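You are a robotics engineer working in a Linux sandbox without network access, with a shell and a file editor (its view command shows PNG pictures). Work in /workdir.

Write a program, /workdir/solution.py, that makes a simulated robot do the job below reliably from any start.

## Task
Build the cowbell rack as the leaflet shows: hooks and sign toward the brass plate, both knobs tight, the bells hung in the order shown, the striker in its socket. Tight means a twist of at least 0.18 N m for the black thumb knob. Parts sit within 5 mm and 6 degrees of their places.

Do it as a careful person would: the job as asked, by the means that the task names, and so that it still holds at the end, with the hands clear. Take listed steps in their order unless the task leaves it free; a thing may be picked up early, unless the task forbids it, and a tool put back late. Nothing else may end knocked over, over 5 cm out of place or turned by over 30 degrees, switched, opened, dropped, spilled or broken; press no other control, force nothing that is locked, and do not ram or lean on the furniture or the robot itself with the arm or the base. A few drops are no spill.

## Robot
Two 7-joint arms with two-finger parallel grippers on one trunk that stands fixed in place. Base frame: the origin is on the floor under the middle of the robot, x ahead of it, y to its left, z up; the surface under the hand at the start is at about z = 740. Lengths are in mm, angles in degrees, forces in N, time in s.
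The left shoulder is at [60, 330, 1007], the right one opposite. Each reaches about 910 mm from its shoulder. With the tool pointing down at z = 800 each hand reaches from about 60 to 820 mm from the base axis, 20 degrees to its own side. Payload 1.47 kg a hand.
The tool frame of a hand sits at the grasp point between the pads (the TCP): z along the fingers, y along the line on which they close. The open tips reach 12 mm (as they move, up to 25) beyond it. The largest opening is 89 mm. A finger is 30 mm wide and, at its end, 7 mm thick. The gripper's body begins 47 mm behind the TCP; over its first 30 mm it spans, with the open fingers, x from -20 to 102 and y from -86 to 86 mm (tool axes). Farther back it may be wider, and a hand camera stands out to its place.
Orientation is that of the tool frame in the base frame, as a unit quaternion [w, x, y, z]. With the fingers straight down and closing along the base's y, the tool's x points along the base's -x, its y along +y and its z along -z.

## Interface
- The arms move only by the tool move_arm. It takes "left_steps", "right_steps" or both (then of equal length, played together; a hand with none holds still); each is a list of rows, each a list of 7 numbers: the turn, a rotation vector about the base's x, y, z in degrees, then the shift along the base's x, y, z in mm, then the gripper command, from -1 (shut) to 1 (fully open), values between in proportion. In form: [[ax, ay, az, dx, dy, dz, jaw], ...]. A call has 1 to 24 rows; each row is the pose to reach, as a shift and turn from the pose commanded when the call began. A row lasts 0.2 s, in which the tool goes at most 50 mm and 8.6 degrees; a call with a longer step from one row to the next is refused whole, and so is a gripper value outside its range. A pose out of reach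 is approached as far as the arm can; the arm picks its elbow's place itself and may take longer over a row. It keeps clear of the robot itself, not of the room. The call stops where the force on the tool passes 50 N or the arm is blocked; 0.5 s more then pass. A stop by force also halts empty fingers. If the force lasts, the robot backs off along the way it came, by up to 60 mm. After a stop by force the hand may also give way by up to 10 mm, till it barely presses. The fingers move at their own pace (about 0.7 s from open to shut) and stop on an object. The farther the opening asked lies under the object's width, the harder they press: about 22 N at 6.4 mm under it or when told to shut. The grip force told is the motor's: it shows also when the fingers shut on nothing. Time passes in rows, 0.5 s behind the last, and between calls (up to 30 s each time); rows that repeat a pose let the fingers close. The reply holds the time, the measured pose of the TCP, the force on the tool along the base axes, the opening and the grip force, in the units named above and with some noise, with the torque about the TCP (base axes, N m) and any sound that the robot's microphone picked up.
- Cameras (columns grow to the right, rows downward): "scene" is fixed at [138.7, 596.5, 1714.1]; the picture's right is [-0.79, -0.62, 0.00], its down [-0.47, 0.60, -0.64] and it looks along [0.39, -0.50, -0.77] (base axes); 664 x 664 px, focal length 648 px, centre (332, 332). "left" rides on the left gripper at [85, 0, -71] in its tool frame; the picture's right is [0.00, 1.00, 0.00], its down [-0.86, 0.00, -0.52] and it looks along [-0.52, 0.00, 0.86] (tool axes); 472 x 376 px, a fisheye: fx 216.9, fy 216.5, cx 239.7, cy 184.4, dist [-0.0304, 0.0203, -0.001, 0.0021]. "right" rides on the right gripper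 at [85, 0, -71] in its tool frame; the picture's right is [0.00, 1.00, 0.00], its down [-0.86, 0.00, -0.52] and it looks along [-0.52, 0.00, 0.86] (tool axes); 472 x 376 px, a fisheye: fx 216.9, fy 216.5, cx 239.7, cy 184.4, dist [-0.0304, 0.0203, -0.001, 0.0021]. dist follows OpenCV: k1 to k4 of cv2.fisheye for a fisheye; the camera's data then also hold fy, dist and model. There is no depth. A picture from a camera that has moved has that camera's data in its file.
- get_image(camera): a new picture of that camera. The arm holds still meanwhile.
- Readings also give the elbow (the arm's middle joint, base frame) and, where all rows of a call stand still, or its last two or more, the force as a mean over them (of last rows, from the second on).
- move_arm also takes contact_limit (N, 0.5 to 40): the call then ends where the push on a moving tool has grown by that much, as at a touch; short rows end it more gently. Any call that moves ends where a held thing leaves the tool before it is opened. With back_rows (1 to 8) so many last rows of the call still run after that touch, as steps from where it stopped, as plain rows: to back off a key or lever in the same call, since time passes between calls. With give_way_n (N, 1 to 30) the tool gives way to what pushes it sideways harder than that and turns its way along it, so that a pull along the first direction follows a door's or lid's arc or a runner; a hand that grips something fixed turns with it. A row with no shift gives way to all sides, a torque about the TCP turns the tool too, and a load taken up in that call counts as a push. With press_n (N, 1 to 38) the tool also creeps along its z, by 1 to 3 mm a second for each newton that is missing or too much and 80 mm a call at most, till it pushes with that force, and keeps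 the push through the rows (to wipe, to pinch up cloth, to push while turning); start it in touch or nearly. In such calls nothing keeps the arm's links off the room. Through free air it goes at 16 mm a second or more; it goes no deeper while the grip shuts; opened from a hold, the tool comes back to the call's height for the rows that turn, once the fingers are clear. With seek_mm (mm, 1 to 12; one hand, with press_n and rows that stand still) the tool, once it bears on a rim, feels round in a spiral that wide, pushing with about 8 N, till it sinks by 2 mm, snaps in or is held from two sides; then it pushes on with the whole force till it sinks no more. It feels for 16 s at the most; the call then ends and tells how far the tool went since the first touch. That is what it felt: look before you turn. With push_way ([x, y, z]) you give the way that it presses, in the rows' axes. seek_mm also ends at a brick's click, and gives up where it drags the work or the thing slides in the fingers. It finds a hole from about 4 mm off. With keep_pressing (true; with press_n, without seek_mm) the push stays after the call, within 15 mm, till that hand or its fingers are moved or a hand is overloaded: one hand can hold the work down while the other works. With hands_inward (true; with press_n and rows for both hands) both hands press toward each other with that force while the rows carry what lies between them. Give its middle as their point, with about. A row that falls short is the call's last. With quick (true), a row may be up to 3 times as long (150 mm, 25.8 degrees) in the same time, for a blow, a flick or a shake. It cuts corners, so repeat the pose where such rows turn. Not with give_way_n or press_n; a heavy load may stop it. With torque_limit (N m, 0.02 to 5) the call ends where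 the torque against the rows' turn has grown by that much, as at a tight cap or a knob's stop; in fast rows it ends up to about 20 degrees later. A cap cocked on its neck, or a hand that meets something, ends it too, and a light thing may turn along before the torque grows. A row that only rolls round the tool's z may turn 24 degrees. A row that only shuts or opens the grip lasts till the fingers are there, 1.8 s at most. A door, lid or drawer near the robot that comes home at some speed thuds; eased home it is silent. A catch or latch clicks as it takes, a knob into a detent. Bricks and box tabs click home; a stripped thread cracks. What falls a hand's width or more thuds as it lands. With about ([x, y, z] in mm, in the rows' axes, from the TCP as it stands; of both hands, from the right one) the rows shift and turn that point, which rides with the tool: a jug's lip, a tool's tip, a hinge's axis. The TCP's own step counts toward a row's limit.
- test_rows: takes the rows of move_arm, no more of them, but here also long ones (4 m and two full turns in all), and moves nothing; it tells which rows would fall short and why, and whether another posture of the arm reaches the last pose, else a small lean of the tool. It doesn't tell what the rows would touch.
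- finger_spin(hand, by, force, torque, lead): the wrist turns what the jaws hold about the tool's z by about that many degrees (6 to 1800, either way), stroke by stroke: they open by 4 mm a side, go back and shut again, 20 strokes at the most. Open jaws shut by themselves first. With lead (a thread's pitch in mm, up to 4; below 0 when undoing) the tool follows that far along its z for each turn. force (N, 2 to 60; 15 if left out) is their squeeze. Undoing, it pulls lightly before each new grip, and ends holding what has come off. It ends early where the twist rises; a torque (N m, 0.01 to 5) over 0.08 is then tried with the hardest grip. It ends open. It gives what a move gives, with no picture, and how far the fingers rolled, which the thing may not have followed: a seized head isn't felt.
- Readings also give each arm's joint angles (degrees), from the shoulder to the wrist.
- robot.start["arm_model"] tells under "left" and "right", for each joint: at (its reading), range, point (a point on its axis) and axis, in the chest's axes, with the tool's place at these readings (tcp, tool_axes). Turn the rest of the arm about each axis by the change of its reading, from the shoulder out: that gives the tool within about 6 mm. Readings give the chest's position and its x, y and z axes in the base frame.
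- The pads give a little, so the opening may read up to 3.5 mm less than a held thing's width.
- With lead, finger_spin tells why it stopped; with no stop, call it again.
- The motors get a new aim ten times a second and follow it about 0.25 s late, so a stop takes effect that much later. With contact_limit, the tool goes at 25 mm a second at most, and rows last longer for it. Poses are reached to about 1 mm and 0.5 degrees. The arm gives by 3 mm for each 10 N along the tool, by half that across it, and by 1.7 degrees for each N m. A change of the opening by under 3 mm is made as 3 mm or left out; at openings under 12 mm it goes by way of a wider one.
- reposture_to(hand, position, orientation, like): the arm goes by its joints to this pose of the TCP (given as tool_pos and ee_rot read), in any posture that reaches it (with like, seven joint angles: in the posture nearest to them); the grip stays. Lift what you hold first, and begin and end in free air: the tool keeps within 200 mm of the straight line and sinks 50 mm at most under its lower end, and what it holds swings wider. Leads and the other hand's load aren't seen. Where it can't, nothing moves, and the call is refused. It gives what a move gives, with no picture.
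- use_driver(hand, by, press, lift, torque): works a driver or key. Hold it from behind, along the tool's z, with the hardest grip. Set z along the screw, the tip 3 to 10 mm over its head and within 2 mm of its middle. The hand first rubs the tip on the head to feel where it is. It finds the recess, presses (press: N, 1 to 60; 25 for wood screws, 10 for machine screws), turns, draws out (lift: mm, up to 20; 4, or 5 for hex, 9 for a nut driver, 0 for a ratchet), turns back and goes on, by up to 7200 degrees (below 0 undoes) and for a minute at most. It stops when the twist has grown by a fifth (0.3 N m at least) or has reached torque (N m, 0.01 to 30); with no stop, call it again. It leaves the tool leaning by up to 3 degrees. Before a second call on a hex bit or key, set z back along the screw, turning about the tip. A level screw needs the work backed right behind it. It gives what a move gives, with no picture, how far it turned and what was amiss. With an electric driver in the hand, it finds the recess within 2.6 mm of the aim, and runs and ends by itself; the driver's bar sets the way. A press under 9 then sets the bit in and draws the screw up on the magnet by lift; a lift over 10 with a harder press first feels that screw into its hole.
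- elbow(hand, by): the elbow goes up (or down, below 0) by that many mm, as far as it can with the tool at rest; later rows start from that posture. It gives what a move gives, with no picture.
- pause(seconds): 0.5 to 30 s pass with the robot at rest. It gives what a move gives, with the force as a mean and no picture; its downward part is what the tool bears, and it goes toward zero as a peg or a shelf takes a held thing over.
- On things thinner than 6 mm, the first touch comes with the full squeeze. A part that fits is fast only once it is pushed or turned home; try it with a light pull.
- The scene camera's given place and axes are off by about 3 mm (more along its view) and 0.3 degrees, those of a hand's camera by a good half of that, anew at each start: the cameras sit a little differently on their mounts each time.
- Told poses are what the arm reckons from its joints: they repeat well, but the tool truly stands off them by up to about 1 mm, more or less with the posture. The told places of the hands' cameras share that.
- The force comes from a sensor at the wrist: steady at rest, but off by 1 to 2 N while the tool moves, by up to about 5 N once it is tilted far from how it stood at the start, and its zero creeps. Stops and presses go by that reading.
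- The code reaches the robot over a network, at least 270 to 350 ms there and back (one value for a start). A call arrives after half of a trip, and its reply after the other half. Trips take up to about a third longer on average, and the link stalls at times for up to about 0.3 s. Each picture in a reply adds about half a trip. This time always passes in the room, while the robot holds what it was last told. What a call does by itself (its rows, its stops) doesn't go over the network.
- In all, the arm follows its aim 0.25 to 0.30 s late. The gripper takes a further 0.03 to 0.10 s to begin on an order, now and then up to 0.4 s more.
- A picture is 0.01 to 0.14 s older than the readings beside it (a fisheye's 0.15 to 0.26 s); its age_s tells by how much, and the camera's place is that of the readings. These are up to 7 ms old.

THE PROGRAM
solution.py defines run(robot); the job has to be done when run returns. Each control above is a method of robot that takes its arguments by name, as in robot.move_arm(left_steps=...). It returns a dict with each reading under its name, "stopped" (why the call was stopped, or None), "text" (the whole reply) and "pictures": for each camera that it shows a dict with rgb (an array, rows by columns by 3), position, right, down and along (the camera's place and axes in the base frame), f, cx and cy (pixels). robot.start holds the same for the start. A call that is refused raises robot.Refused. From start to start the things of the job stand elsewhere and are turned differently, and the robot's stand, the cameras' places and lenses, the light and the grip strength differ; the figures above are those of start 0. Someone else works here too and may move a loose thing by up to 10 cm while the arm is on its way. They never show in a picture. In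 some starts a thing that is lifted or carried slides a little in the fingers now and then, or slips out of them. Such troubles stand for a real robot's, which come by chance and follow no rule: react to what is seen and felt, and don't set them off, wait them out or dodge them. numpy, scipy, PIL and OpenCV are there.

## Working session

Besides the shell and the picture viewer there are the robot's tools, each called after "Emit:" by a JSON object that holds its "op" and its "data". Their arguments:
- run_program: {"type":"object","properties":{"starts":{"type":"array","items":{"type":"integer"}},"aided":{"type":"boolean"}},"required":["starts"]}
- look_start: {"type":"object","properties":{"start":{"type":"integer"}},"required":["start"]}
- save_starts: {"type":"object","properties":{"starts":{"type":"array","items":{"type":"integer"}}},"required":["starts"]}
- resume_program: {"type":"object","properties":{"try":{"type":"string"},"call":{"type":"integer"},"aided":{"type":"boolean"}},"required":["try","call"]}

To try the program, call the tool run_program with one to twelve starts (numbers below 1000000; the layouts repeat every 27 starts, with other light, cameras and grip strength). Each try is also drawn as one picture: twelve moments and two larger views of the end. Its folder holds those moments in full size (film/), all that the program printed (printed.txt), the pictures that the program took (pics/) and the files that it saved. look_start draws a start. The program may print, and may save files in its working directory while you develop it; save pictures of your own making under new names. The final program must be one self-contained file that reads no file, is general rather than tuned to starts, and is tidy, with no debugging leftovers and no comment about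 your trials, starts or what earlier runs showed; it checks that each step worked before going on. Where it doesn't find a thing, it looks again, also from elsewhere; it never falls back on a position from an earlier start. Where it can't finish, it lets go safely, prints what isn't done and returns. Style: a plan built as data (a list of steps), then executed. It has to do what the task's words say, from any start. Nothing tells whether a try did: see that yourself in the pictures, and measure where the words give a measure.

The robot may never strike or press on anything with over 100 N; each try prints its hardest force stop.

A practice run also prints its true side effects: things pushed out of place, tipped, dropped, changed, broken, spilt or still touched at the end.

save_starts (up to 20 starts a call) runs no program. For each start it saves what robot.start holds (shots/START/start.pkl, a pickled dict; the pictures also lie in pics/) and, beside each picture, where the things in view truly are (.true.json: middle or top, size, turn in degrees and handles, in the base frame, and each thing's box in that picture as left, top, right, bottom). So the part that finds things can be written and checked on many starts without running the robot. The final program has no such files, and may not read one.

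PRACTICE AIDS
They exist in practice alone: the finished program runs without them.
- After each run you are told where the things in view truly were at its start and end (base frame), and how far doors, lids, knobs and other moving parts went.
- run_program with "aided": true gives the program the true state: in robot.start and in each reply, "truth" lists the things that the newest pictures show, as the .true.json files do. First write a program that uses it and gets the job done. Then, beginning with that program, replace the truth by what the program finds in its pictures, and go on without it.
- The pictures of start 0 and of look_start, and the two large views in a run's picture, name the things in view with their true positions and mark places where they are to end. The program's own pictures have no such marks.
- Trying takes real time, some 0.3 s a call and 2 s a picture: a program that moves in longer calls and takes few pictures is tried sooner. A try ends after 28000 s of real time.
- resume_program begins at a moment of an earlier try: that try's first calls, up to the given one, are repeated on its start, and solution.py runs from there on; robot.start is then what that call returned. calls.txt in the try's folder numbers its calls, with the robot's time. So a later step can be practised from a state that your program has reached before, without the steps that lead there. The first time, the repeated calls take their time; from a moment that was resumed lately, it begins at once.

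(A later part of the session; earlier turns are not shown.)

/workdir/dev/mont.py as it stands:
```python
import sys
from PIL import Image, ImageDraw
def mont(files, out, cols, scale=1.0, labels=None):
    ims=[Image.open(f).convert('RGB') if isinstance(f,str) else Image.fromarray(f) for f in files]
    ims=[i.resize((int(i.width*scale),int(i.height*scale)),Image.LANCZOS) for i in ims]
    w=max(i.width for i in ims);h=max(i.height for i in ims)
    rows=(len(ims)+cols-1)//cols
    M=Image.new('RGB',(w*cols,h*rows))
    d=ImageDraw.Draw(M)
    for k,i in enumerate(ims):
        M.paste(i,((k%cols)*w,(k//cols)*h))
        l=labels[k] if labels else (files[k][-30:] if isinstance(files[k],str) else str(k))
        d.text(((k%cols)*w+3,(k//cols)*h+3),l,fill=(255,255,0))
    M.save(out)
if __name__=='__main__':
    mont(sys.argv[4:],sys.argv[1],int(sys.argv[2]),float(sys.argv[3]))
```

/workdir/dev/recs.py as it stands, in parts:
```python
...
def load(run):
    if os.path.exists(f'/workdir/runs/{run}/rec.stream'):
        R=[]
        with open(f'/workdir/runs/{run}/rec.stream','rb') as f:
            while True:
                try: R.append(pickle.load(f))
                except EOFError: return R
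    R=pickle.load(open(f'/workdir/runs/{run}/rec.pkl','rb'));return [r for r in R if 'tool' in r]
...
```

```bash
cd /workdir && cat src/70_job.py
```

```text
# ---------------------------------------------------------------------------------------------------- the job

# Where each hand looks from at first: x, y to its own side, and the yaw.
SURVEY = ((490, 370, 70), (670, 280, 0), (620, 80, -60), (460, 110, -130))
LARGE = ('base', 'beam', 'leaflet', 'holder')
TWIST = 0.25
PECKS = np.array([(0, 0, 0), *(2.3 * turn(way * UP)[:, 0] for way in (90, 270, 30, 210, 330, 150))])
IN_HOLDER = {'first post': -60, 'second post': 60, 'striker': 0}


class Job:
    """What is known of the things, and the work on them."""

    def __init__(self, robot):
        self.arms, self.scene = Arms(robot), Scene({}, None)
        self.begun, self.built, self.tight, self.doubted = set(), set(), set(), set()
        self.hold, self.failures = None, 0

    @property
    def things(self):
        """The things' poses, with a held one where the hand has it now."""
        if self.hold:
            self.scene.things[self.hold.name] = self.arms.tool(self.hold.hand) @ inverse(self.hold.grasp.frame)
        return self.scene.things

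    @property
    def sure(self):
        """The poses of the things that are not in doubt."""
        return without(self.things, *self.doubted)

    # ------------------------------------------------------------------------------------------------ getting about

    def go(self, hand, goal, opening=FULL_OPENING):
        """Brings a hand to a pose, round everything that is known; the other hand is parked first."""
        other = HANDS[hand == 'left']
        if not self.hold and not self.arms.parked(other):
            self.park(other)
        if self.arms.wound(hand) and not self.hold:
            self.park(hand)
        try:
            self.travel(hand, goal, opening)
        except Trouble:
            if not self.lost():
                self.scene.dead_ends.append((hand, goal))
                self.arms.balked.add(hand)
            raise

    def travel(self, hand, goal, opening):
        """Empty jaws narrow before the way, or widen after it."""
        if not self.hold and opening < self.arms.jaws[hand] - 1:
            self.arms.set_jaws(hand, opening)
        width = max(round(self.arms.width(hand)), 4)
        self.arms.travel(hand, self.scene.route(hand, self.arms.tool(hand), goal, width, self.hold))
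        if not self.hold and opening > self.arms.jaws[hand] + 1:
            self.arms.set_jaws(hand, opening)

    def park(self, hand):
        try:
            self.travel(hand, PARK[hand], FULL_OPENING)
        except Trouble:
            if self.arms.tool(hand)[2, 3] < TABLE + 230:
                raise
            self.arms.balked.add(hand)
        if self.arms.wound(hand):
            self.arms.straighten(hand)

    # ------------------------------------------------------------------------------------------------ looking

    def survey(self):
        """Finds everything on the table; if anything stays in doubt, it looks over the table once more."""
        for hand in HANDS:
            tool = self.arms.tool(hand)
            self.arms.play(hand, [shifted(tool, UP * share * max(1050 - tool[2, 3], 0)) for share in (0.3, 0.7, 1)])
            self.arms.straighten(hand)
        views = []
        for turned in (0, 30):
            views += self.overview(turned)
            self.identify(views)
            if not self.doubted:
                break

    def overview(self, turned):
        """Pictures of the whole table from high up."""
        views = []
        for hand in HANDS:
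            for x, y, yaw in SURVEY:
                tool = pose((x, y * SIDE[hand], 995), tool_axes((yaw + turned) * SIDE[hand]) @ turn((0, 25, 0)))
                self.arms.travel(hand, [stance_of(hand, self.arms.tool(hand)), stance_of(hand, tool)])
                views.append(self.arms.look(hand))
            self.arms.travel(hand, [stance_of(hand, frame) for frame in (self.arms.tool(hand), PARK[hand])])
        return views

    def identify(self, views):
        """Finds the things in the views, the large ones first, and by them how the cameras sit."""
        self.scene.table, self.doubted = table_bounds(views), set(KINDS)
        enough = {name: LIKELY if name == 'leaflet' else SURE - 0.03 for name in KINDS}
        for group in (LARGE, LARGE, KINDS, KINDS):
            for name in [name for name in group if name in self.doubted]:
                self.things[name], score = self.spot(views, name)
                self.doubted -= {name} if score > enough[name] else set()
            guesses = [Guess(*thing) for thing in without(self.sure, 'leaflet').items()]
            for mount in self.arms.mounts.values():
                mount.forget()
            self.things.update(zip((guess.name for guess in guesses), fit(views, guesses, self.sure, True)))
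        self.doubted = {name for name in KINDS if agreement(views, name, self.things[name], self.sure) < enough[name]}

    def spot(self, views, name, care=0):
        """A thing's likeliest pose in the views, and how sure it is: where it belongs, or else anywhere."""
        others, table = without(self.sure, *self.rack(name)), self.scene.table
        berthed = [track(views, Guess(name, berth.frame), others, table) for berth in self.berths(name)]
        best = best_of((None, -1), *berthed)
        return best if best[1] > SURE else best_of(best, search(views, name, others, table, care))

    def rack(self, name):
        """The things that move as one with this thing."""
        rack = {'base', *self.built}
        return rack if name in rack & {step.bearer for step in PLAN} else {name}

    def berths(self, name):
        """The stations in the holder and on the rack that the thing may be in."""
        berths = [step.station(self.things) for step in PLAN if step.part == name and name in self.begun]
        if name in IN_HOLDER:
            berths.append(Station(self.things['holder'] @ pose((IN_HOLDER[name], 0, 12)), 45 * UP[None]))
        return berths

    def view_of(self, point, distance, views=(), subject=None, eyes=()):
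        """A picture of a point, from another side than the given views and eyes."""
        tools = {hand: self.arms.tool(hand) for hand in ([self.hold.hand] if self.hold else HANDS)}
        eyes = [*eyes, *(view.frame[:3, 3] for view in views)]
        for hand, tool in self.scene.vantages(point, distance, tools, eyes, subject, self.hold)[:4]:
            with suppress(Trouble):
                self.go(hand, tool)
                return [self.arms.look(hand)]
        return []

    def find(self, name):
        """Finds a thing that is not where it was thought to be: near there first, then all over the table."""
        middle, (depth, width) = self.scene.table.mean(0), np.ptp(self.scene.table, axis=0)
        sweep = [(*(middle + (x * depth, y * width)), TABLE) for y in (0.36, 0.12, -0.12, -0.36) for x in (-0.3, 0)]
        views, point = [], carry(self.things[name], KINDS[name].shape.core) * (1, 1, 0) + (TABLE + 30) * UP
        for stage in range(4):
            for _ in range(2):
                views += self.view_of(point, 280 if stage == 0 else 200, views, name)
            for spot in sweep if stage == 2 else ():
                views += self.view_of(np.array(spot), 330)
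            frame, score = self.spot(views, name, 1 + stage) if views else (self.things[name], 0)
            point = carry(frame, KINDS[name].shape.core)
            if score > (SURE, SURE - 0.05, SURE - 0.05, LIKELY)[stage]:
                alike = [frame, *(frame @ double for double in KINDS[name].doubles)]
                return self.settle(name, min(alike, key=lambda option: gap(option, self.things[name])[1]))
        raise Trouble(f'the {name} is not to be found')

    def settle(self, name, frame):
        """Notes a thing's new pose."""
        change = frame @ inverse(self.things[name])
        self.things.update({part: change @ self.things[part] for part in self.rack(name)})
        self.doubted.discard(name)

    def measure(self, views, name, freedom=RESTING, least=LIKELY):
        """Measures a thing that should be near its known pose."""
        frame, score = track(views, Guess(name, self.things[name], freedom), self.things, self.scene.table)
        if score < least:
            self.doubted.add(name)
            raise Trouble(f'the {name} is not where it was')
        self.settle(name, frame)

    def measure_hold(self, step=None):
        """Measures how the held thing sits in the fingers and, in the same picture, the thing that is to bear it."""
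        name, hand, grasp = self.hold.name, self.hold.hand, self.hold.grasp
        views, tool, things = [self.arms.look(hand)], self.arms.tool(hand), self.things
        across = tool[:3, 1]
        down = unit(across * across[2] - UP)
        anchor = pose(carry(things[name], grasp.pinch.centre), np.c_[np.cross(across, down), across, down])
        guesses = [Guess(name, things[name], PINCHED[name], anchor)]
        found = [track_held(views, guesses[0], things, self.scene.table)]
        if step:
            posts = tuple((post, inverse(things[step.bearer]) @ things[post]) for post in step.studs)
            guesses.append(Guess(step.bearer, things[step.bearer], LEVEL, riders=posts))
            found.append(track(views, guesses[1], things, self.scene.table))
            in_sight = edges_met(views, step.bearer, things[step.bearer], things)[1] > 100
            if in_sight and found[1][1] < LIKELY - 0.05 and not self.failures:
                self.doubted.add('base')
                raise Trouble(f'the {step.bearer} is not where it was')
        guesses = [replace(guess, frame=frame) for guess, (frame, score) in zip(guesses, found) if score > LIKELY - 0.1]
        for guess, frame in zip(guesses, fit(views, guesses, things, True, 3) if guesses else ()):
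            if guess.name == name:
                self.hold.grasp = replace(grasp, frame=inverse(frame) @ tool, room=-1)
            else:
                self.settle(guess.name, frame)

    # ------------------------------------------------------------------------------------------------ handling

    def plan(self, name, targets):
        """The station that a thing is at, and the first leg of its way to the targets."""
        frame, kind = self.things[name], KINDS[name]
        berths = [berth for berth in self.berths(name) if gap(kind.twin_near(frame, berth.frame), berth.frame)[0] < 15]
        source = replace(berths[0], frame=frame) if berths else Station(frame, 30 * UP[None])
        return source, self.scene.carry_plan(name, source, targets, self.hold, 25.0 * self.failures)

    def take(self, name, targets):
        """Picks a thing up with a grasp that suits its way to the targets."""
        self.doubted.add(name)
        source, leg = self.plan(name, targets)
        self.doubted.remove(name)
        hand, grasp, pinch = leg.hand, leg.grasp, leg.grasp.pinch
        self.things[name] = leg.start
        self.go(hand, backed(leg.start @ grasp.frame, grasp.back), pinch.opening)
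        views = [self.arms.look(hand)]
        if colours_met(views, name, leg.start, self.things)[2] > 0.12:
            self.measure(views, name, least=LIKELY - 0.1 * min(self.failures, 3))
        distance, angle = gap(self.things[name], leg.start)
        if distance > 8 or angle > 12:
            raise Trouble(f'the {name} has moved')
        tool = self.things[name] @ grasp.frame
        self.arms.move(hand, backed(tool, grasp.back))
        if self.arms.feel(hand, tool, 5) < 3:
            self.arms.set_jaws(hand, 0)
            if source.spun and pinch.holds(self.arms.width(hand)):
                tool = self.unscrew(name, hand, pinch)
        if not pinch.holds(self.arms.width(hand)):
            self.doubted.add(name)
            self.let_go(hand, grasp)
            raise Trouble(f'the fingers missed the {name}')
        self.hold = Hold(name, hand, grasp)
        for shift in source.way:
            self.arms.move(hand, shifted(tool, shift))
        self.measure_hold()

    def unscrew(self, name, hand, pinch):
        """Turns a knob back until it has come off in the fingers; gives the tool's pose then."""
        self.tight.discard(name)
        for _ in range(5):
            self.arms.spin(hand, -1080)
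            if pinch.holds(self.arms.width(hand)):
                break
        return self.arms.tool(hand)

    def let_go(self, hand, grasp):
        self.scene.things, self.hold = self.things, None
        self.arms.set_jaws(hand, grasp.pinch.opening)
        self.arms.move(hand, backed(self.arms.tool(hand), grasp.back))

    def put(self, targets, step=None):
        """Carries the held thing on and leaves it; tells whether that was at a target."""
        name, hand = self.hold.name, self.hold.hand
        leg = self.plan(name, targets)[1]
        step, way = step if leg.target in targets else None, leg.target.way
        self.go(hand, shifted(leg.end, way[-1]) @ self.hold.grasp.frame)
        frame = self.line_up(leg, step)
        tool, grasp = frame @ self.hold.grasp.frame, self.hold.grasp
        near = len(way) == 1 or self.arms.feel(hand, shifted(tool, way[0]), 3) < 2
        if not (near and getattr(self, step.fixing if step else 'stand')(hand, tool, step)):
            for shift in way if near else way[1:]:
                self.arms.move(hand, shifted(tool, shift))
            raise Trouble(f'the {name} does not go into its place')
        self.let_go(hand, grasp)
        self.things[name] = frame
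        if not step:
            self.measure([self.arms.look(hand)], name)
        return leg.target in targets

    def line_up(self, leg, step):
        """Brings the held thing to the outer end of the way to its place, by sight; gives its pose in that place.

        After failures the aim is set off a little, each time another way.
        """
        name, hand, frame = self.hold.name, self.hold.hand, leg.end
        aside = turn(137 * self.failures * UP)[0] * np.clip(0.5 * self.failures - 0.5, 0, 1.5)
        for _ in range(3):
            self.measure_hold(step)
            if step:
                frame = shifted(KINDS[name].twin_near(step.station(self.things).frame, frame), aside)
            hover = shifted(frame, leg.target.way[-1]) @ self.hold.grasp.frame
            distance, angle = gap(hover, self.arms.tool(hand))
            if distance > 12 or angle > 6 or (leg.target.spun and not self.hold.grasp.centred):
                raise Trouble(f'the {name} has slid in the fingers')
            self.arms.move(hand, hover)
            if distance < 3 and angle < 1.5:
                break
        return frame

    def lower(self, hand, tool, beyond, limit):
        """Lowers the hand to a touch, at most so far beyond a pose; tells how far above that pose it is then."""
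        self.arms.feel(hand, shifted(tool, -beyond * UP), limit)
        return self.arms.tool(hand)[2, 3] - tool[2, 3]

    def stand(self, hand, tool, _):
        return self.lower(hand, tool, 3, 3) < 4

    def hang(self, hand, tool, _):
        return self.lower(hand, tool, 0, 3) < 4

    def seat(self, hand, tool, step):
        if self.lower(hand, tool, 4, 6) > step.depth - 4:
            self.arms.seek(hand, 10)
        return self.arms.tool(hand)[2, 3] - tool[2, 3] < min(step.depth - 4, 8)

    def slot(self, hand, tool, step):
        """Seats the sign and rubs it lengthwise, so that an end that rests on the slot's wall drops in."""
        if not self.seat(hand, tool, step):
            return False
        seated, along = self.arms.tool(hand), self.things[step.part][:3, 0]
        if seated[2, 3] > tool[2, 3] + 1:
            self.arms.play(hand, [shifted(seated, 2.5 * side * along - 1.5 * UP) for side in (1, 1, 1, -1, -1, -1, 0)])
        return True

    def thread(self, hand, tool, step):
        """Lowers the beam over both studs, trying a little to each side while the wrist feels an end stay on top."""
        unloaded, height = self.arms.torque(hand), step.depth - 3
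        for aside in PECKS @ self.things[step.part][:3, :3].T:
            if aside.any():
                lifted, height = shifted(self.arms.tool(hand), 3.5 * UP), height - 0.5
                self.arms.play(hand, [lifted, *2 * [shifted(tool, aside + (lifted - tool)[2, 3] * UP)]])
            while (self.lower(hand, shifted(tool, aside), -height, 3) < height + 2
                   and length(self.arms.torque(hand) - unloaded) < 0.12):
                height -= 4
                if height < step.depth - 13:
                    return self.lower(hand, shifted(tool, aside / 2), 4, 6) < 5
        return False

    def screw(self, hand, tool, step):
        """Sets a knob over its stud, feeling for that if the knob stays high, and spins it tight."""
        if self.lower(hand, tool, 0, 4) > step.depth - 1:
            self.arms.seek(hand, 6)
        if self.arms.tool(hand)[2, 3] - tool[2, 3] > step.depth:
            return False
        for _ in range(5):
            stopped = self.arms.spin(hand, 1080, torque=TWIST)
            if 'torque asked for' in stopped:
                self.tight.add(step.part)
            if step.part in self.tight or 'nothing' in stopped:
                break
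        return True

    # ------------------------------------------------------------------------------------------------ the steps

    def persist(self, work):
        """Repeats a piece of work until it tells that it is done, mending what goes wrong."""
        self.failures = 0
        for _ in range(30):
            try:
                if self.hold and 'base' in self.doubted:
                    self.move_aside(self.hold.name, carry(self.things['base'], ring(260, 130, 50)))
                for name in KINDS:
                    if name in self.doubted and not self.hold:
                        self.find(name)
                if work():
                    return
            except Trouble:
                self.failures += 1
                self.recover()
                if self.failures > 7:
                    raise
        raise Trouble('the work makes no headway')

    def lost(self):
        """Whether the hand has lost what it held."""
        return self.hold and not self.hold.grasp.pinch.holds(self.arms.width(self.hold.hand))

    def recover(self):
        hold = self.hold
        if self.lost():
            self.scene.things, self.hold = self.things, None
            self.things[hold.name] = shifted(self.things[hold.name], (TABLE - self.things[hold.name][2, 3]) * UP)
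            self.doubted.add(hold.name)

    def bring(self, name, targets, step=None):
        if not self.hold:
            self.take(name, targets)
        return self.put(targets, step)

    def misfit(self, step):
        """How far a part is from its place, as a share of what is allowed."""
        goal, kind = step.station(self.things).frame, KINDS[step.part]
        frame = kind.twin_near(self.things[step.part], goal)
        tilt = angle_between(frame[:3, 2], goal[:3, 2]) if kind.folds == ROUND else gap(frame, goal)[1]
        apart = carry(frame, kind.shape.core) - carry(goal, kind.shape.core)
        return max(length(apart) / 4, tilt / 5, abs(apart[2]) / 2.5)

    def rack_ends(self):
        """Places from which the rack shows end on."""
        return carry(self.things['base'], [(-250, 0, 350), (250, 0, 350)])

    def bears_out(self, step, views):
        """Whether the views show a part in its place; if so, it is measured together with what bears it."""
        things, found = self.things, []
        for start in (things[step.part], *(step.station(things).frame @ snag for snag in step.snags)):
            guesses = [Guess(step.part, start, SEATED), Guess(step.bearer, things[step.bearer], LEVEL)]
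            frames = fit(views, guesses, things, reach=3)
            found.append((frames, agreement(views, step.part, frames[0], things) - 0.04 * bool(found)))
        (frame, bearer), score = best_of(*found)
        if score < SURE - 0.05:
            return False
        self.settle(step.bearer, bearer)
        self.settle(step.part, frame)
        return self.misfit(step) < 1

    def inspect(self, step, views):
        """Tells whether a part is in its place, from as many sides as it takes."""
        point = carry(self.things[step.part], KINDS[step.part].shape.middle)
        for _ in range(2):
            views = views + self.view_of(point, 170, views, step.part, self.rack_ends())
            if len(views) > 1 and self.bears_out(step, views[-2:]):
                return True
        self.measure(views, step.part, LOOSE)
        return self.misfit(step) < 1

    def build(self, step):
        """Puts a part in its place, unless it is seen to be there."""
        views = []

        def work():
            fast = step.fixing != 'screw' or step.part in self.tight
            if step.part in self.begun and fast and not self.hold and self.misfit(step) < 4:
                seen, views[:] = views[:], []
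                if self.inspect(step, seen):
                    return True
            self.begun.add(step.part)
            views.clear()
            if self.bring(step.part, [step.station(self.things)], step):
                views.append(self.arms.look(min(HANDS, key=self.arms.parked)))

        self.built.discard(step.part)
        self.persist(work)
        frame, core = self.things[step.part], KINDS[step.part].shape.core
        upright = turn(swing(frame[:3, 2], UP)) @ frame[:3, :3]
        x, y, _ = carry(frame, core) - upright @ core
        self.things[step.part] = pose((x, y, step.station(self.things).frame[2, 3]), upright)
        self.built.add(step.part)

    def review(self):
        """Looks over what is built, and mends what has been upset, unless other parts rest on it."""
        views, built = [], [step for step in PLAN if step.part in self.built]
        for x in (-70, 70):
            views += self.view_of(carry(self.things['base'], (x, -15, 140)), 260, views, eyes=self.rack_ends())
        with suppress(Trouble):
            self.measure(views, 'base')
        for step in built:
            laden = any(step.part in (other.bearer, *other.studs) for other in built)
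            if not laden and not self.bears_out(step, views):
                self.build(step)

    def move_aside(self, name, keep_out):
        targets = self.scene.relays(name, keep_out)
        if not targets:
            raise Trouble(f'there is no room for the {name}')
        while not self.bring(name, targets):
            pass

    def draw_base_near(self):
        """Slides the base toward the robot if the hands cannot reach all of the rack, and makes room for that."""
        self.persist(lambda: True)
        if buildable(self.scene, self.things['base']):
            return
        way, shape = slide_goal(self.scene), KINDS['base'].shape
        swept = np.vstack([carry(frame, ring(210, 77, 50)) for frame in way])
        boxes = (way[:, None] @ shape.boxes[0], shape.boxes[1])

        def work():
            for name in [self.hold.name] if self.hold else (step.part for step in PLAN):
                if self.hold or clearance(boxes, boxes_of([(KINDS[name].shape, self.things[name])])).min() < 10:
                    return self.move_aside(name, swept)
            return buildable(self.scene, self.things['base']) or self.pull(way[-1])

        self.persist(work)

    def fetch_early(self):
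        """Moves the parts that the rack would shut in to where they stay within reach."""
        around = carry(self.things['base'], ring(230, 130, 50))
        for name in list(hemmed_in(self.scene)):
            self.persist(lambda: self.move_aside(name, np.vstack([around, around + (500, 0, 0)])) or True)

    def withdraw(self):
        """Puts down what is still held, and takes the hands out of the way."""
        with suppress(Trouble):
            if self.hold:
                self.put(self.scene.relays(self.hold.name))
        with suppress(Trouble):
            self.recover()
            if self.hold:
                tool = self.arms.tool(self.hold.hand)
                self.arms.feel(self.hold.hand, shifted(tool, (TABLE - tool[2, 3]) * UP), 3)
                self.let_go(self.hold.hand, self.hold.grasp)
        for hand in HANDS:
            with suppress(Trouble):
                self.park(hand)

    def pull(self, goal):
        hand, first, last = stroke(self.scene, goal)
        before = self.things['base']
        self.go(hand, shifted(first, 45 * UP), 0)
        self.measure([self.arms.look(hand)], 'base')
        if gap(before, self.things['base'])[0] > 2.5:
            return
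        self.doubted.add('base')
        if self.arms.feel(hand, first, 5) < 3:
            self.arms.feel(hand, last, 25, 2.5)
        pull = self.arms.tool(hand)[:3, 3] - first[:3, 3]
        self.arms.move(hand, shifted(self.arms.tool(hand), -5 * unit(pull)))
        self.arms.move(hand, shifted(self.arms.tool(hand), 45 * UP))
        ends = np.eye(2)[int(carry(inverse(before), first[:3, 3])[0] > 0)]
        self.things['base'] = pulled(before, *ends * max(length(pull) - 5, 0), 0)
```

```bash
cd /workdir && P=runs/025_start114/pics; python dev/mont.py /tmp/m114.png 3 1.0 $P/301_right.png $P/306_right.png $P/311_left.png $P/317_left.png $P/333_left.png $P/337_left.png; cat src/80_plan.py src/90_run.py; sed -n 1,5p runs/025_start109/calls.txt | cut -c1-200; ls runs/025_start109/pics | grep png | sed -n 60,130p | tr '\n' ' '
```

```text
# ---------------------------------------------------------------------------------------------------- the plan

@dataclass(eq=False)
class Step:
    """A part and its place on the part that bears it.

    The part comes free when it has risen by `depth`; it comes in from `ahead` of its place or, with `aside`, from
    the robot's side, where it does not hide the place. `fixing` names the work that puts it there, `studs`
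    the posts that it has to meet, and `snags` the poses near its place in which it can stick.
    """
    part: str
    bearer: str
    place: tuple
    fixing: str
    depth: float
    ahead: float = 0.0
    aside: float = 0.0
    studs: tuple = ()
    snags: tuple = ()

    def station(self, things):
        frame = things[self.bearer] @ pose(self.place)
        if self.studs and set(self.studs) <= set(things):
            a, b = (carry(things[post], (0, 0, POST_HEIGHT + 20)) for post in self.studs)
            if length((a + b) / 2 - frame[:3, 3] - 20 * UP) < 8:
                frame = standing(*(a + b)[:2] / 2, frame[2, 3], bearing((b - a) * np.sign((b - a) @ frame[:3, 0])))
        way = [UP * (self.depth + (0 if self.ahead else 17))]
        if self.ahead or self.aside:
            way.append(way[0] - (self.ahead + self.aside * np.sign(frame[0, 1])) * frame[:3, 1])
        return Station(frame, np.array(way), spun=self.fixing == 'screw')


def hanging(bell, hook):
    top = KINDS[bell].shape.corners[:, 2].max()
    return Step(bell, 'beam', (HOOKS_X[hook], -37, 15.5 - top), 'hang', 13, ahead=42)


PROPPED = tuple(pose((3.6 * end, 0, 4.5), turn((0, -3.7 * end, 0))) for end in (-1, 1))
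PLAN = [
    Step('first post', 'base', (-POST_X, POST_Y, PLATE), 'seat', 30),
    Step('second post', 'base', (POST_X, POST_Y, PLATE), 'seat', 30),
    Step('beam', 'base', (0, POST_Y, PLATE + POST_HEIGHT), 'thread', 27, aside=65, studs=('first post', 'second post')),
    Step('first knob', 'beam', (-POST_X, 0, BEAM_HEIGHT), 'screw', 8),
    Step('second knob', 'beam', (POST_X, 0, BEAM_HEIGHT), 'screw', 8),
    Step('sign', 'beam', (0, 0, BEAM_HEIGHT), 'slot', 9, aside=38, snags=PROPPED),
    hanging('red bell', 0),
    hanging('yellow bell', 1),
    hanging('green bell', 2),
    hanging('white bell', 3),
    Step('striker', 'base', (*STRIKER_AT, PLATE), 'seat', 28),
]
def run(robot):
    job = Job(robot)
    try:
        job.survey()
        job.draw_base_near()
        job.fetch_early()
        for step in PLAN:
            try:
                job.build(step)
            except Trouble:
                job.withdraw()
                job.review()
                job.build(step)
        job.review()
    except Trouble as trouble:
        print('Not done:', ', '.join(step.part for step in PLAN if step.part not in job.built), '-', trouble)
    job.withdraw()
1 1.5 s move_arm
2 5.1 s reposture_to
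3 6.7 s move_arm
4 10.3 s reposture_to
5 15.4 s move_arm
1124_left.png 1127_left.png 1132_left.png 1137_right.png 113_right.png 1140_right.png 1144_left.png 1147_left.png 1153_left.png 1155_left.png 1158_left.png 1160_left.png 1163_left.png 1165_left.png 1168_left.png 1172_left.png 1176_right.png 117_right.png 1180_right.png 1184_left.png 1189_left.png 1195_left.png 1201_left.png 1206_left.png 1211_left.png 1216_left.png 1221_left.png 1225_right.png 1229_right.png 1233_left.png 1237_left.png 1241_left.png 1245_left.png 1250_left.png 1255_left.png 1260_right.png 1264_right.png 1268_left.png 126_right.png 1272_left.png 1275_left.png 1277_left.png 1280_left.png 1284_left.png 1289_right.png 1293_right.png 130_right.png 138_left.png 146_left.png 149_left.png 156_right.png 164_right.png 167_right.png 174_left.png 182_left.png 185_left.png 191_right.png 199_right.png 202_right.png 209_left.png 217_left.png 220_left.png 226_right.png 233_right.png 236_right.png 242_left.png 247_left.png 251_left.png 257_left.png 262_left.png 267_left.png 
```

View /tmp/m114.png

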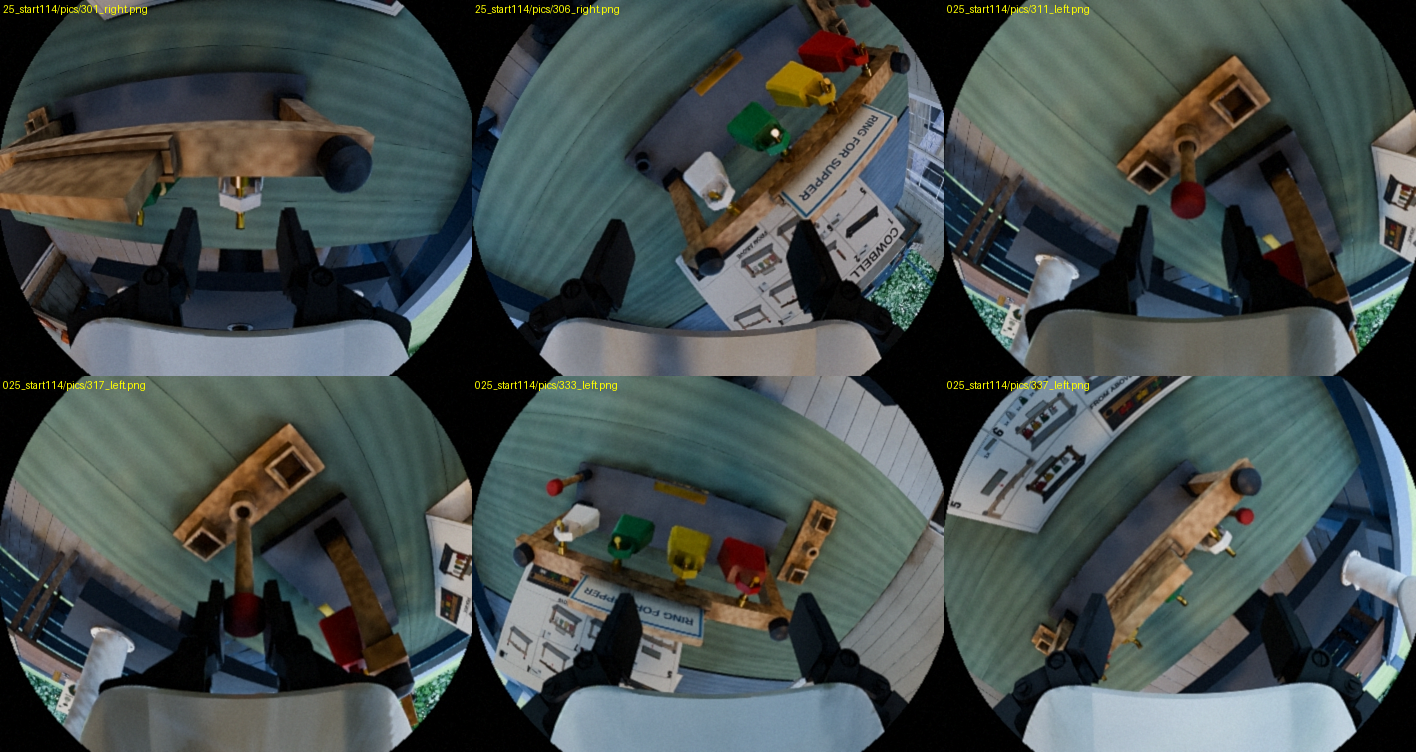

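```bash
cd /workdir && P=runs/025_start109/pics; ls $P | grep png | sort -n | sed -n 48,100p | tr '\n' ' '; sed -n 270,345p runs/025_start109/calls.txt | tr '\n' ';'
```

```text
257_left.png 262_left.png 267_left.png 273_left.png 278_left.png 283_left.png 291_right.png 296_right.png 301_right.png 305_right.png 310_right.png 312_right.png 318_right.png 322_right.png 331_right.png 338_right.png 343_left.png 346_left.png 350_left.png 354_left.png 359_left.png 363_left.png 373_left.png 377_left.png 383_left.png 388_left.png 392_left.png 397_left.png 405_right.png 410_right.png 413_right.png 423_right.png 427_right.png 432_left.png 438_left.png 442_left.png 447_left.png 455_right.png 460_right.png 463_right.png 470_right.png 474_right.png 478_right.png 483_right.png 488_right.png 494_right.png 499_right.png 505_right.png 510_right.png 514_right.png 520_right.png 525_right.png 530_right.png 270 685.1 s move_arm;271 686.8 s move_arm;272 688.2 s move_arm;273 688.6 s get_image;274 694.2 s move_arm;275 698.3 s move_arm;276 702.4 s move_arm;277 702.7 s get_image;278 704.5 s move_arm;279 709.0 s move_arm;280 711.2 s move_arm;281 712.5 s move_arm;282 713.7 s move_arm;283 715.8 s move_arm;284 717.1 s move_arm;285 718.5 s move_arm;286 718.9 s get_image;287 722.8 s move_arm;288 726.3 s move_arm;289 730.4 s move_arm;290 734.4 s move_arm;291 736.2 s move_arm;292 736.5 s get_image;293 742.0 s move_arm;294 746.2 s move_arm;295 747.5 s move_arm;296 751.2 s move_arm;297 751.5 s get_image;298 754.4 s move_arm;299 756.1 s move_arm;300 756.4 s get_image;301 760.9 s move_arm;302 765.0 s move_arm;303 765.3 s get_image;304 768.0 s move_arm;305 771.9 s move_arm;306 775.8 s move_arm;307 776.1 s get_image;308 777.7 s move_arm;309 780.7 s move_arm;310 782.5 s move_arm;311 784.1 s move_arm;312 784.4 s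 get_image;313 786.9 s move_arm;314 789.2 s move_arm;315 790.8 s move_arm;316 791.0 s get_image;317 792.7 s move_arm;318 795.2 s move_arm;319 857.6 s finger_spin;320 917.7 s finger_spin;321 950.8 s finger_spin;322 952.3 s move_arm;323 953.7 s move_arm;324 954.0 s get_image;325 958.2 s move_arm;326 962.0 s move_arm;327 963.8 s move_arm;328 964.2 s get_image;329 967.7 s move_arm;330 972.4 s move_arm;331 977.1 s move_arm;332 978.5 s move_arm;333 978.9 s get_image;334 980.5 s move_arm;335 983.5 s move_arm;336 985.3 s move_arm;337 986.8 s move_arm;338 987.1 s get_image;339 990.5 s move_arm;340 995.3 s move_arm;341 997.3 s move_arm;342 997.7 s get_image;343 999.3 s move_arm;344 1002.2 s move_arm;345 1003.7 s move_arm;
```

```bash
cd /workdir && P=runs/025_start109/pics; F=$(ls $P | grep png | sort -n | sed -n 101,140p | sed "s|^|$P/|"); python dev/mont.py /tmp/m109.png 8 0.45 $F
```

```text
(no output)
```

View /tmp/m109.png

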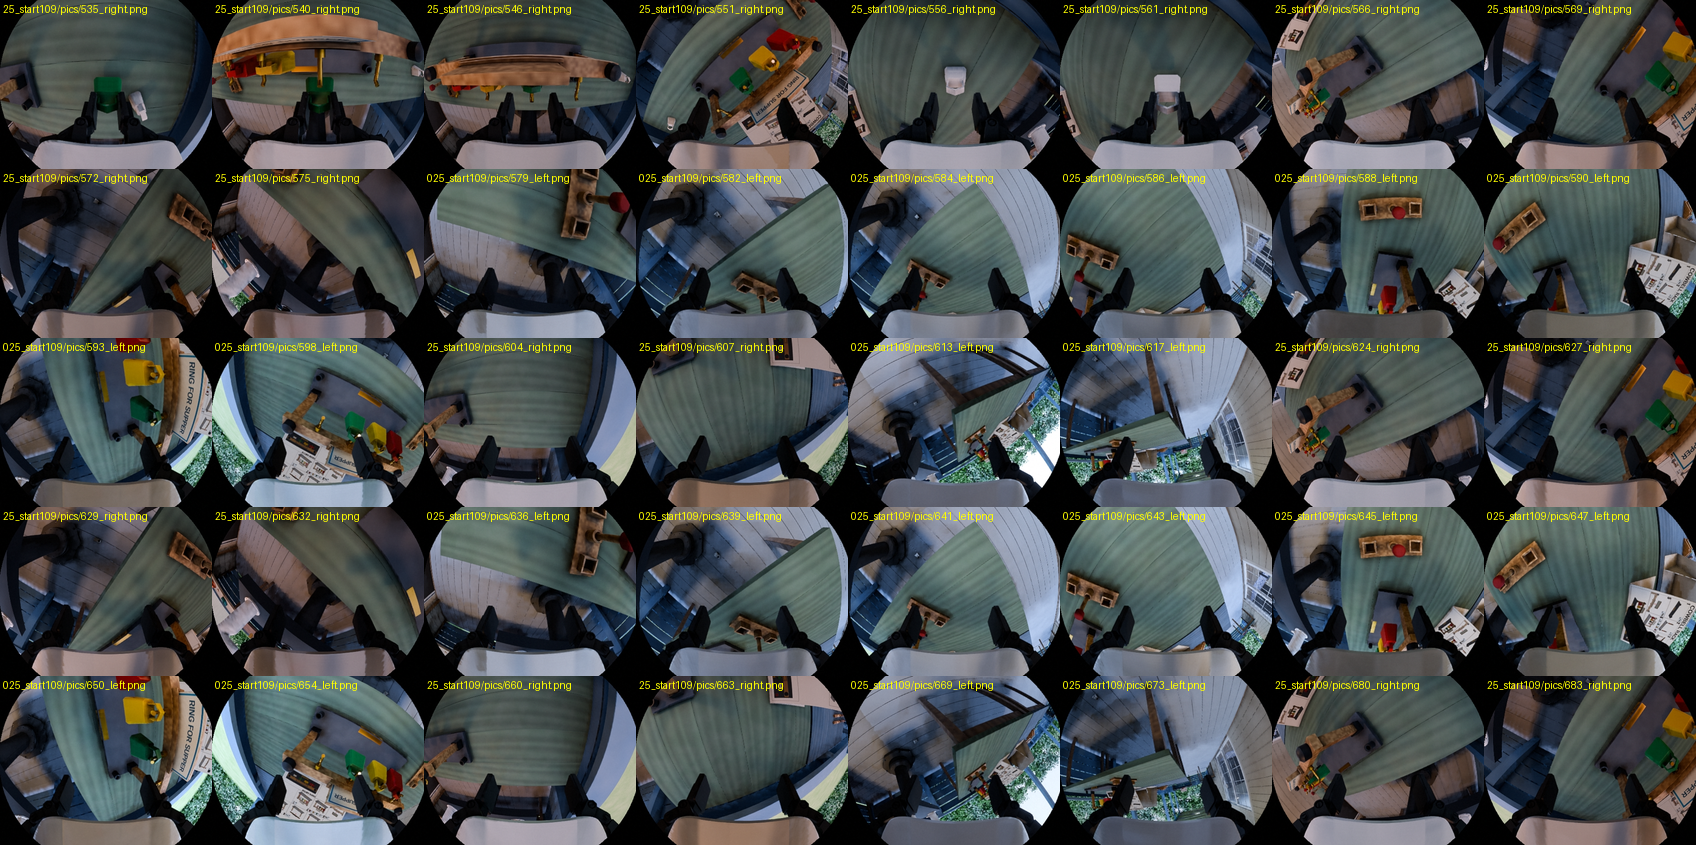

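```bash
cd /workdir && P=runs/025_start109/pics; for n in 556 561 566 569; do python -c "
import json;d=json.load(open('$P/${n}_right.json'));print($n,d.get('position'),d.get('along'))"; done; grep -n "" runs/025_start109/calls.txt | sed -n 555,600p | cut -d: -f2 | tr '\n' ';'; ls runs/025_start109/film; cat src/50_planning.py
```

```text
556 [661.4, -533.4, 916.7] [-0.2051, 0.4777, -0.8542]
561 [661.7, -531.6, 909.6] [-0.2086, 0.4697, -0.8578]
566 [633.8, -322.4, 999.3] [-0.1864, 0.5437, -0.8183]
569 [509.4, -45.7, 1009.6] [0.2586, -0.4469, -0.8563]
555 1650.8 s move_arm;556 1654.6 s move_arm;557 1656.7 s move_arm;558 1657.0 s get_image;559 1677.3 s move_arm;560 1681.2 s move_arm;561 1685.0 s move_arm;562 1688.9 s move_arm;563 1692.5 s move_arm;564 1692.8 s get_image;565 1698.2 s move_arm;566 1703.0 s move_arm;567 1703.3 s get_image;568 1710.2 s move_arm;569 1710.5 s get_image;570 1714.2 s move_arm;571 1717.3 s move_arm;572 1717.6 s get_image;573 1726.9 s move_arm;574 1730.3 s move_arm;575 1733.4 s move_arm;576 1733.7 s get_image;577 1737.8 s move_arm;578 1741.5 s move_arm;579 1741.7 s get_image;580 1744.8 s move_arm;581 1745.1 s get_image;582 1748.0 s move_arm;583 1748.2 s get_image;584 1752.3 s move_arm;585 1752.7 s get_image;586 1756.0 s move_arm;587 1756.3 s get_image;588 1759.8 s move_arm;589 1762.1 s move_arm;590 1762.5 s get_image;591 1767.2 s move_arm;592 1772.2 s move_arm;593 1777.3 s move_arm;594 1777.6 s get_image;595 1782.9 s move_arm;596 1787.8 s move_arm;597 1792.4 s reposture_to;598 1796.3 s move_arm;599 1796.6 s get_image;600 1800.3 s move_arm;00_0s.png
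01_76s.png
02_164s.png
03_334s.png
04_651s.png
05_968s.png
06_1364s.png
07_1689s.png
08_2314s.png
09_3163s.png
10_3527s.png
11_4073s.png
# ---------------------------------------------------------------------------------------------------- planning

PARK = {hand: pose((330, 450 * SIDE[hand], 1070), tool_axes(0)) for hand in HANDS}
WAY_HEIGHT, RELAY_COST = TABLE + 95, 130.0
STANCE_SCALE = np.array([1, 1, 1, 2.5, 3, 3])

# Where on the pads a pinch may lie, along the tool's x and z, and what that costs.
PAD_SPOTS = ((0, 10, 0), (0, 18.5, 8), (-7, 18.5, 25), (7, 18.5, 25), (-9, 21, 60), (9, 21, 60),
             (-3.5, 21, 90), (3.5, 21, 90))


@dataclass(eq=False)
class Grasp:
    """A way to hold a thing: the tool's pose in its frame, how far the fingers must back off to clear it, and
    the least room that the hand needs beside other things."""
    frame: np.ndarray
    pinch: Pinch
    back: float
    cost: float = 0.0
    room: float = 2.0

    @property
    def centred(self):
        """Whether the tool's axis is the thing's."""
        return length(self.frame[:2, 3]) < 2 and self.frame[2, 2] < -0.998


@dataclass(eq=False)
class Hold:
    name: str
    hand: str
    grasp: Grasp

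    @property
    def boxes(self):
        """The held thing's boxes in the tool's frame."""
        return boxes_of([(KINDS[self.name].shape, inverse(self.grasp.frame))])


@dataclass(eq=False)
class Station:
    """A pose at which a thing is taken or left, the shifts by which it comes clear, and if it is spun there."""
    frame: np.ndarray
    way: np.ndarray
    cost: float = 0.0
    spun: bool = False


@dataclass(eq=False)
class Leg:
    """One carry, between poses of the thing that are twins of the stations'."""
    hand: str
    grasp: Grasp
    start: np.ndarray
    end: np.ndarray
    target: Station


@lru_cache(maxsize=None)
def grasps_of(kind, awkward=False):
    """The ways to hold a thing: the easy ones, or all of them with the jaws barely open."""
    grasps, boxes = [], kind.shape.boxes
    for pinch in (replace(pinch, play=6) if awkward else pinch for pinch in kind.pinches):
        options = []
        for side, angle, (aside, depth, cost) in product((1, -1), range(0, 360, 10), PAD_SPOTS):
            y = side * np.eye(3)[pinch.axis]
            z = turn(angle * y) @ np.roll(y, 1)
            frame = pose(pinch.centre, np.c_[np.cross(y, z), y, z]) @ pose((-aside, 0, -depth))
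            points = carry(inverse(frame), kind.shape.edges[0])
            back = 37 - points[abs(points[:, 0]) < 28, 2].min(initial=0)
            options.append(Grasp(frame, pinch, back, pinch.cost + cost))
        frames, halves = gripper(pinch.opening, pinch.width + 6).boxes
        room = clearance((np.array([grasp.frame for grasp in options])[:, None] @ frames, halves), boxes)
        grasps += [grasp for grasp, free in zip(options, room > 2.5) if free and grasp.back < 125]
    return [grasp for grasp in grasps if awkward or max(grasp.pinch.cost, grasp.cost - grasp.pinch.cost) < 90]


def cheapest_chain(costs, grasp_costs, station_costs, targets):
    """The cheapest carries from the first station to a target, as (from, to, grasp), and their cost."""
    best, chains = np.r_[0, np.full(len(costs) - 1, np.inf)], [[]] * len(costs)
    for _ in range(5):
        taken = best[:, None] + costs
        origins, totals = taken.argmin(0), taken.min(0) + grasp_costs + costs + station_costs[:, None]
        chains = [chains[origins[g]] + [(origins[g], to, g)] if totals[to, g] < best[to] else chains[to]
                  for to, g in enumerate(totals.argmin(1))]
        best = np.minimum(best, totals.min(1))
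    end = 1 + np.argmin(best[1:1 + targets])
    return chains[end], best[end]


class Scene:
    """The things' poses and the table's bounds, and what a hand can do among them while the other is parked."""

    def __init__(self, things, table):
        self.things, self.table, self.dead_ends = things, table, []
        self.random = np.random.default_rng(0)

    def obstacles(self, hand, *leave_out):
        middle, (depth, width) = self.table.mean(0), np.ptp(self.table, axis=0) / 2
        room = [box(None, depth + 10, width + 10, TABLE - 60, TABLE, middle)]
        room += [box(None, depth + 150, 50, TABLE, TABLE + 300, middle + (0, side * (width + 80))) for side in (-1, 1)]
        room += [box(None, 90, 90, TABLE, TABLE + 300, shoulder(arm)) for arm in HANDS]
        things = [(KINDS[name].shape, frame) for name, frame in without(self.things, *leave_out).items()]
        frames, halves = boxes_of([(Shape(room), np.eye(4)), *things])
        idle = HANDS[hand == 'left']
        arm, arm_halves = Postures(idle, PARK[idle][None]).boxes(gripper(FULL_OPENING))
        return np.concatenate([frames, arm[0]]), np.concatenate([halves, arm_halves + 25])

    def grasp_costs(self, hand, name, grasps, station, check=True):
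        """What each grasp costs at a station, with the twin that suits it best; `check` looks for collisions too."""
        tools = (station.frame @ KINDS[name].twins)[:, None] @ np.array([grasp.frame for grasp in grasps])
        costs = np.full(tools.shape[:2], np.inf)
        suited = [not station.spun or grasp.centred for grasp in grasps]
        twin, index = np.nonzero((-tools[..., 2, 2] > np.cos(np.radians(MOST_LEAN))) & suited)
        tools, (backs, needs) = tools[twin, index], np.array([(grasp.back, grasp.room) for grasp in grasps])[index].T
        stops = np.stack([tools, backed(tools, backs), *(shifted(tools, shift) for shift in station.way)])
        postures = Postures(hand, stops.reshape(-1, 4, 4))
        slack = postures.slack()
        strain = np.where(slack > -7, postures.strain() + 20 * (2 - slack).clip(0), np.inf)
        strain = strain.reshape(stops.shape[:2]).max(0)
        for dead_end in (tool for arm, tool in self.dead_ends if arm == hand):
            strain += 150 * np.any(length(((stops - dead_end) @ np.diag([60, 60, 60, 1])), (-2, -1)) < 40, 0)
        obstacles = self.obstacles(hand, name) if check else None
        for pinch in {grasp.pinch for grasp in grasps} if check else ():
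            chosen = np.isfinite(strain) & np.array([grasp.pinch is pinch for grasp in grasps])[index]
            shape = gripper(pinch.opening, pinch.width)
            room = clearance(Postures(hand, stops[:, chosen].reshape(-1, 4, 4)).boxes(shape), obstacles, 14)
            room = room.reshape(len(stops), -1).min(0)
            overhead = clearance(Postures(hand, shifted(stops[1, chosen], 45 * UP)).boxes(shape), obstacles, 14)
            strain[chosen] += np.where(room > needs[chosen], 2.5 * (14 - room) + 3 * (14 - overhead), np.inf)
        costs[twin, index] = strain
        return costs.min(0), costs.argmin(0)

    def efforts(self, name, station, check=True):
        """What it costs each hand, the nearer one first, to hold a thing at a station in the best way."""
        grasps = grasps_of(KINDS[name])
        for hand in sorted(HANDS, key=lambda hand: -SIDE[hand] * station.frame[1, 3]):
            yield np.min(self.grasp_costs(hand, name, grasps, station, check)[0] + [grasp.cost for grasp in grasps])

    def stages(self):
        """Each step with its station, and the scene as it will be when the step begins."""
        things = dict(self.things)
        for step in PLAN:
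            station = step.station(things)
            yield step, station, Scene(dict(things), self.table)
            things[step.part] = station.frame

    def carry_plan(self, name, source, targets, hold=None, doubt=0.0):
        """The first leg of the best way to bring a thing to a target.

        `hold` tells how it is held, if it is; `doubt` shuffles the choice after a failure.
        """
        for awkward in (False, True):
            leg = self.first_leg(name, grasps_of(KINDS[name], awkward), source, targets, hold, doubt)
            if leg:
                return leg
        raise Trouble(f'no hand can bring the {name} to its place')

    def first_leg(self, name, grasps, source, targets, hold, doubt):
        """The cheapest way with these grasps, if need be by putting the thing down in between, begins so."""
        kind, grasps = KINDS[name], grasps + ([hold.grasp] if hold else [])
        own = np.tile([grasp.cost for grasp in grasps], 2) + self.random.uniform(0, doubt, 2 * len(grasps))
        stations, known, checked = [source, *targets], {}, set()
        if hold:
            for arm, hand in enumerate(HANDS):
                held = (np.arange(len(grasps)) == len(grasps) - 1) & (hand == hold.hand)
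                known[0, arm] = np.where(held, 0, np.inf), np.zeros(len(grasps), int)
            checked = set(known)
        for relayed in (False, True):
            stations += self.relays(name) if relayed else []
            for i, arm in product(range(len(stations)), range(2)):
                if (i, arm) not in known:
                    known[i, arm] = self.grasp_costs(HANDS[arm], name, grasps, stations[i], False)
            extra = np.array([station.cost for station in stations]) + self.random.uniform(0, doubt, len(stations))
            while True:
                costs = np.array([np.r_[known[i, 0][0], known[i, 1][0]] for i in range(len(stations))])
                chain, total = cheapest_chain(costs, own, extra, len(targets))
                unchecked = {(i, g // len(grasps)) for *ends, g in chain for i in ends} - checked
                for i, arm in unchecked:
                    known[i, arm] = self.grasp_costs(HANDS[arm], name, grasps, stations[i])
                checked |= unchecked
                if not unchecked:
                    break
            if chain and (relayed or total < RELAY_COST + 60):
                arm, g = divmod(chain[0][2], len(grasps))
                ends = [stations[i].frame @ kind.twins[known[i, arm][1][g]] for i in chain[0][:2]]
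                return Leg(HANDS[arm], grasps[g], *ends, stations[chain[0][1]])
        return None

    def relays(self, name, keep_out=None):
        """Good places to put a thing down at, on the table or on the base, but not on the points to keep out of.

        What is upright is kept upright.
        """
        kind, cells = KINDS[name], grid(self.table, 5)
        size = len(np.unique(cells[:, 1])), len(np.unique(cells[:, 0]))
        solids = [carry(frame, np.vstack(rings)) for other, frame in without(self.things, name).items()
                  for _, *rings in KINDS[other].shape.solids] + ([] if keep_out is None else [keep_out])
        levels = {TABLE: inside(self.table, cells) > 20}
        if keep_out is None and 'base' in self.things:
            levels[TABLE + PLATE - 0.8] = inside(PLATE_BOUNDS, carry(inverse(self.things['base']), cells)) > 0
        rooms = []
        for level, free in levels.items():
            free = np.uint8(free).reshape(size)
            for solid in solids:
                if solid[:, 2].max() > level + 0.6:
                    cv2.fillConvexPoly(free, cv2.convexHull(np.int32(np.rint((solid[:, :2] - self.table[0]) / 5))), 0)
            rooms.append(5 * cv2.distanceTransform(free, cv2.DIST_L2, 5))
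        spots = np.concatenate([cells[::3] * (1, 1, 0) + level * UP for level in levels])
        far = [(length((spots - shoulder(hand))[:, :2]) - 600).clip(0) for hand in HANDS]
        near = 0.03 * length(spots - self.things[name][:3, 3]) + 0.3 * (450 - spots[:, 0]).clip(0)
        stations = []
        for rest in kind.rests if self.things[name][2, 2] < 0.7 else kind.rests[:1]:
            for yaw in np.arange(0, 360 / kind.folds if abs(rest[2, 2]) > 0.99 else 360, 30 - 15 * (name == 'beam')):
                frame = standing(0, 0, 0, yaw) @ rest
                outline = carry(frame, kind.shape.edges[0][::len(kind.shape.edges[0]) // 60])
                pixels = (cells[::3, None, :2] + outline[:, :2] - self.table[0]) / 5
                room = np.concatenate([View.pick(image, pixels).min(1) for image in rooms])
                crowded = np.where(room > 12, (55 - room).clip(0), np.inf)
                for best in {np.argmin(crowded + near + 0.4 * reach) for reach in (*far, sum(far))}:
                    if np.isfinite(crowded[best]):
                        stations.append(Station(shifted(frame, spots[best]), 30 * UP[None], RELAY_COST + crowded[best]))
        return stations

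    def route(self, hand, start, goal, opening, hold=None):
        """Stances by way of which the tool goes from one pose to another, up first and clear of everything."""
        obstacles, shape, load = self.obstacles(hand, hold and hold.name), gripper(opening), hold and hold.boxes
        ends = np.array([stance_of(hand, start), stance_of(hand, goal)])

        def margins(stances):
            postures = Postures(hand, tools_at(stances))
            frames, halves = boxes = postures.boxes(shape, load)
            lowest = (frames[..., 2, 3] - dot(abs(frames[..., 2, :3]), halves)).min(1)
            return np.c_[clearance(boxes, obstacles), postures.slack(), lowest - WAY_HEIGHT]

        def free(stances, room):
            away = (stances[:, None] - ends) * STANCE_SCALE
            gains = np.dstack([0.15 * length(away), 0.05 * length(away), 2 * length(away[..., :2]).clip(35) - 70])
            return np.all(margins(stances) >= (at_ends - 2 + gains).min(1).clip(None, (room, 0, 0)), 1)

        at_ends = margins(ends)
        raised = [np.r_[end[:3] + rise * UP + inward * unit((shoulder(hand) - end[:3]) * (1, 1, 0)), end[3:]]
                  for end in ends for rise in (35, 70, 120, 190) for inward in (0, 30)]
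        for count, spread, room in ((30, 0.6, 18), (90, 1.2, 18), (90, 0.4, 8), (120, 1, 5)):
            loose = ends[0] + self.random.uniform(-0.2, 1.2, (6 * count, 1)).clip(0, 1) * (ends[1] - ends[0])
            loose += self.random.normal(size=loose.shape) * spread * np.array([100, 100, 0, 50, 15, 15])
            loose[:, 2] = self.random.uniform(WAY_HEIGHT, 1150, len(loose))
            nodes = np.vstack([raised, loose])
            nodes = np.vstack([ends, nodes[free(nodes, room)][:count + len(raised)]])
            lengths, tried = length((nodes[:, None] - nodes) * STANCE_SCALE) + 60, set()
            while True:
                before = dijkstra(lengths, indices=1, return_predecessors=True)[1]
                path = [0]
                while path[-1] > 1 or len(path) == 1:
                    path.append(before[path[-1]])
                if path[-1] < 0:
                    break
                for a, b in set(zip(path, path[1:])) - tried:
                    tried.add((a, b))
                    if not free(np.linspace(nodes[a], nodes[b], int(lengths[a, b] / 10)), room).all():
                        lengths[a, b] = lengths[b, a] = np.inf
                if np.isfinite(lengths[path[:-1], path[1:]]).all():
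                    return nodes[path]
        raise Trouble(f'the {hand} hand finds no clear way')

    def vantages(self, point, distance, tools, seen_from, subject, hold):
        """Hands and poses, best first, from which a camera sees a point well and not as it was seen before."""
        leans = [(0, 0, 0), *(turn(way * UP)[:, 0] * lean for way in range(0, 360, 45) for lean in (20, 40))]
        axes = np.array([tool_axes(yaw, lean) for yaw in range(0, 360, 20) for lean in leans])
        sights, options = axes @ CAMERA[:3, 2], []
        for (hand, tool), span in product(tools.items(), (distance, 1.3 * distance, 1.7 * distance)):
            eyes = point - span * sights
            postures = Postures(hand, pose(eyes - axes @ CAMERA[:3, 3], axes))
            costs = (0.4 * postures.strain() + abs(angle_between(sights, -UP) - 35) + 60 * span / distance
                     + 0.06 * length((postures.tools - tool)[:, :3, 3]) + 0.1 * length(turn_of(axes @ tool[:3, :3].T))
                     + sum(2 * (55 - angle_between(eyes - point, eye - point)).clip(0) for eye in seen_from)
                     + 25 * (gap(tool, PARK[hand])[0] < 5)
                     + 150 * hidden(point, eyes, screens_of(without(self.things, subject, hold and hold.name))))
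            fine = (postures.slack() > 8) & (postures.tools[:, 2, 3] > TABLE + 70)
            boxes = postures.boxes(gripper(FULL_OPENING), hold and hold.boxes)
            fine &= clearance(boxes, self.obstacles(hand, hold and hold.name)) >= 25
            options += [(cost, hand, frame) for cost, frame in zip(costs[fine], postures.tools[fine])]
        return [option[1:] for option in sorted(options, key=lambda option: option[0])]
```

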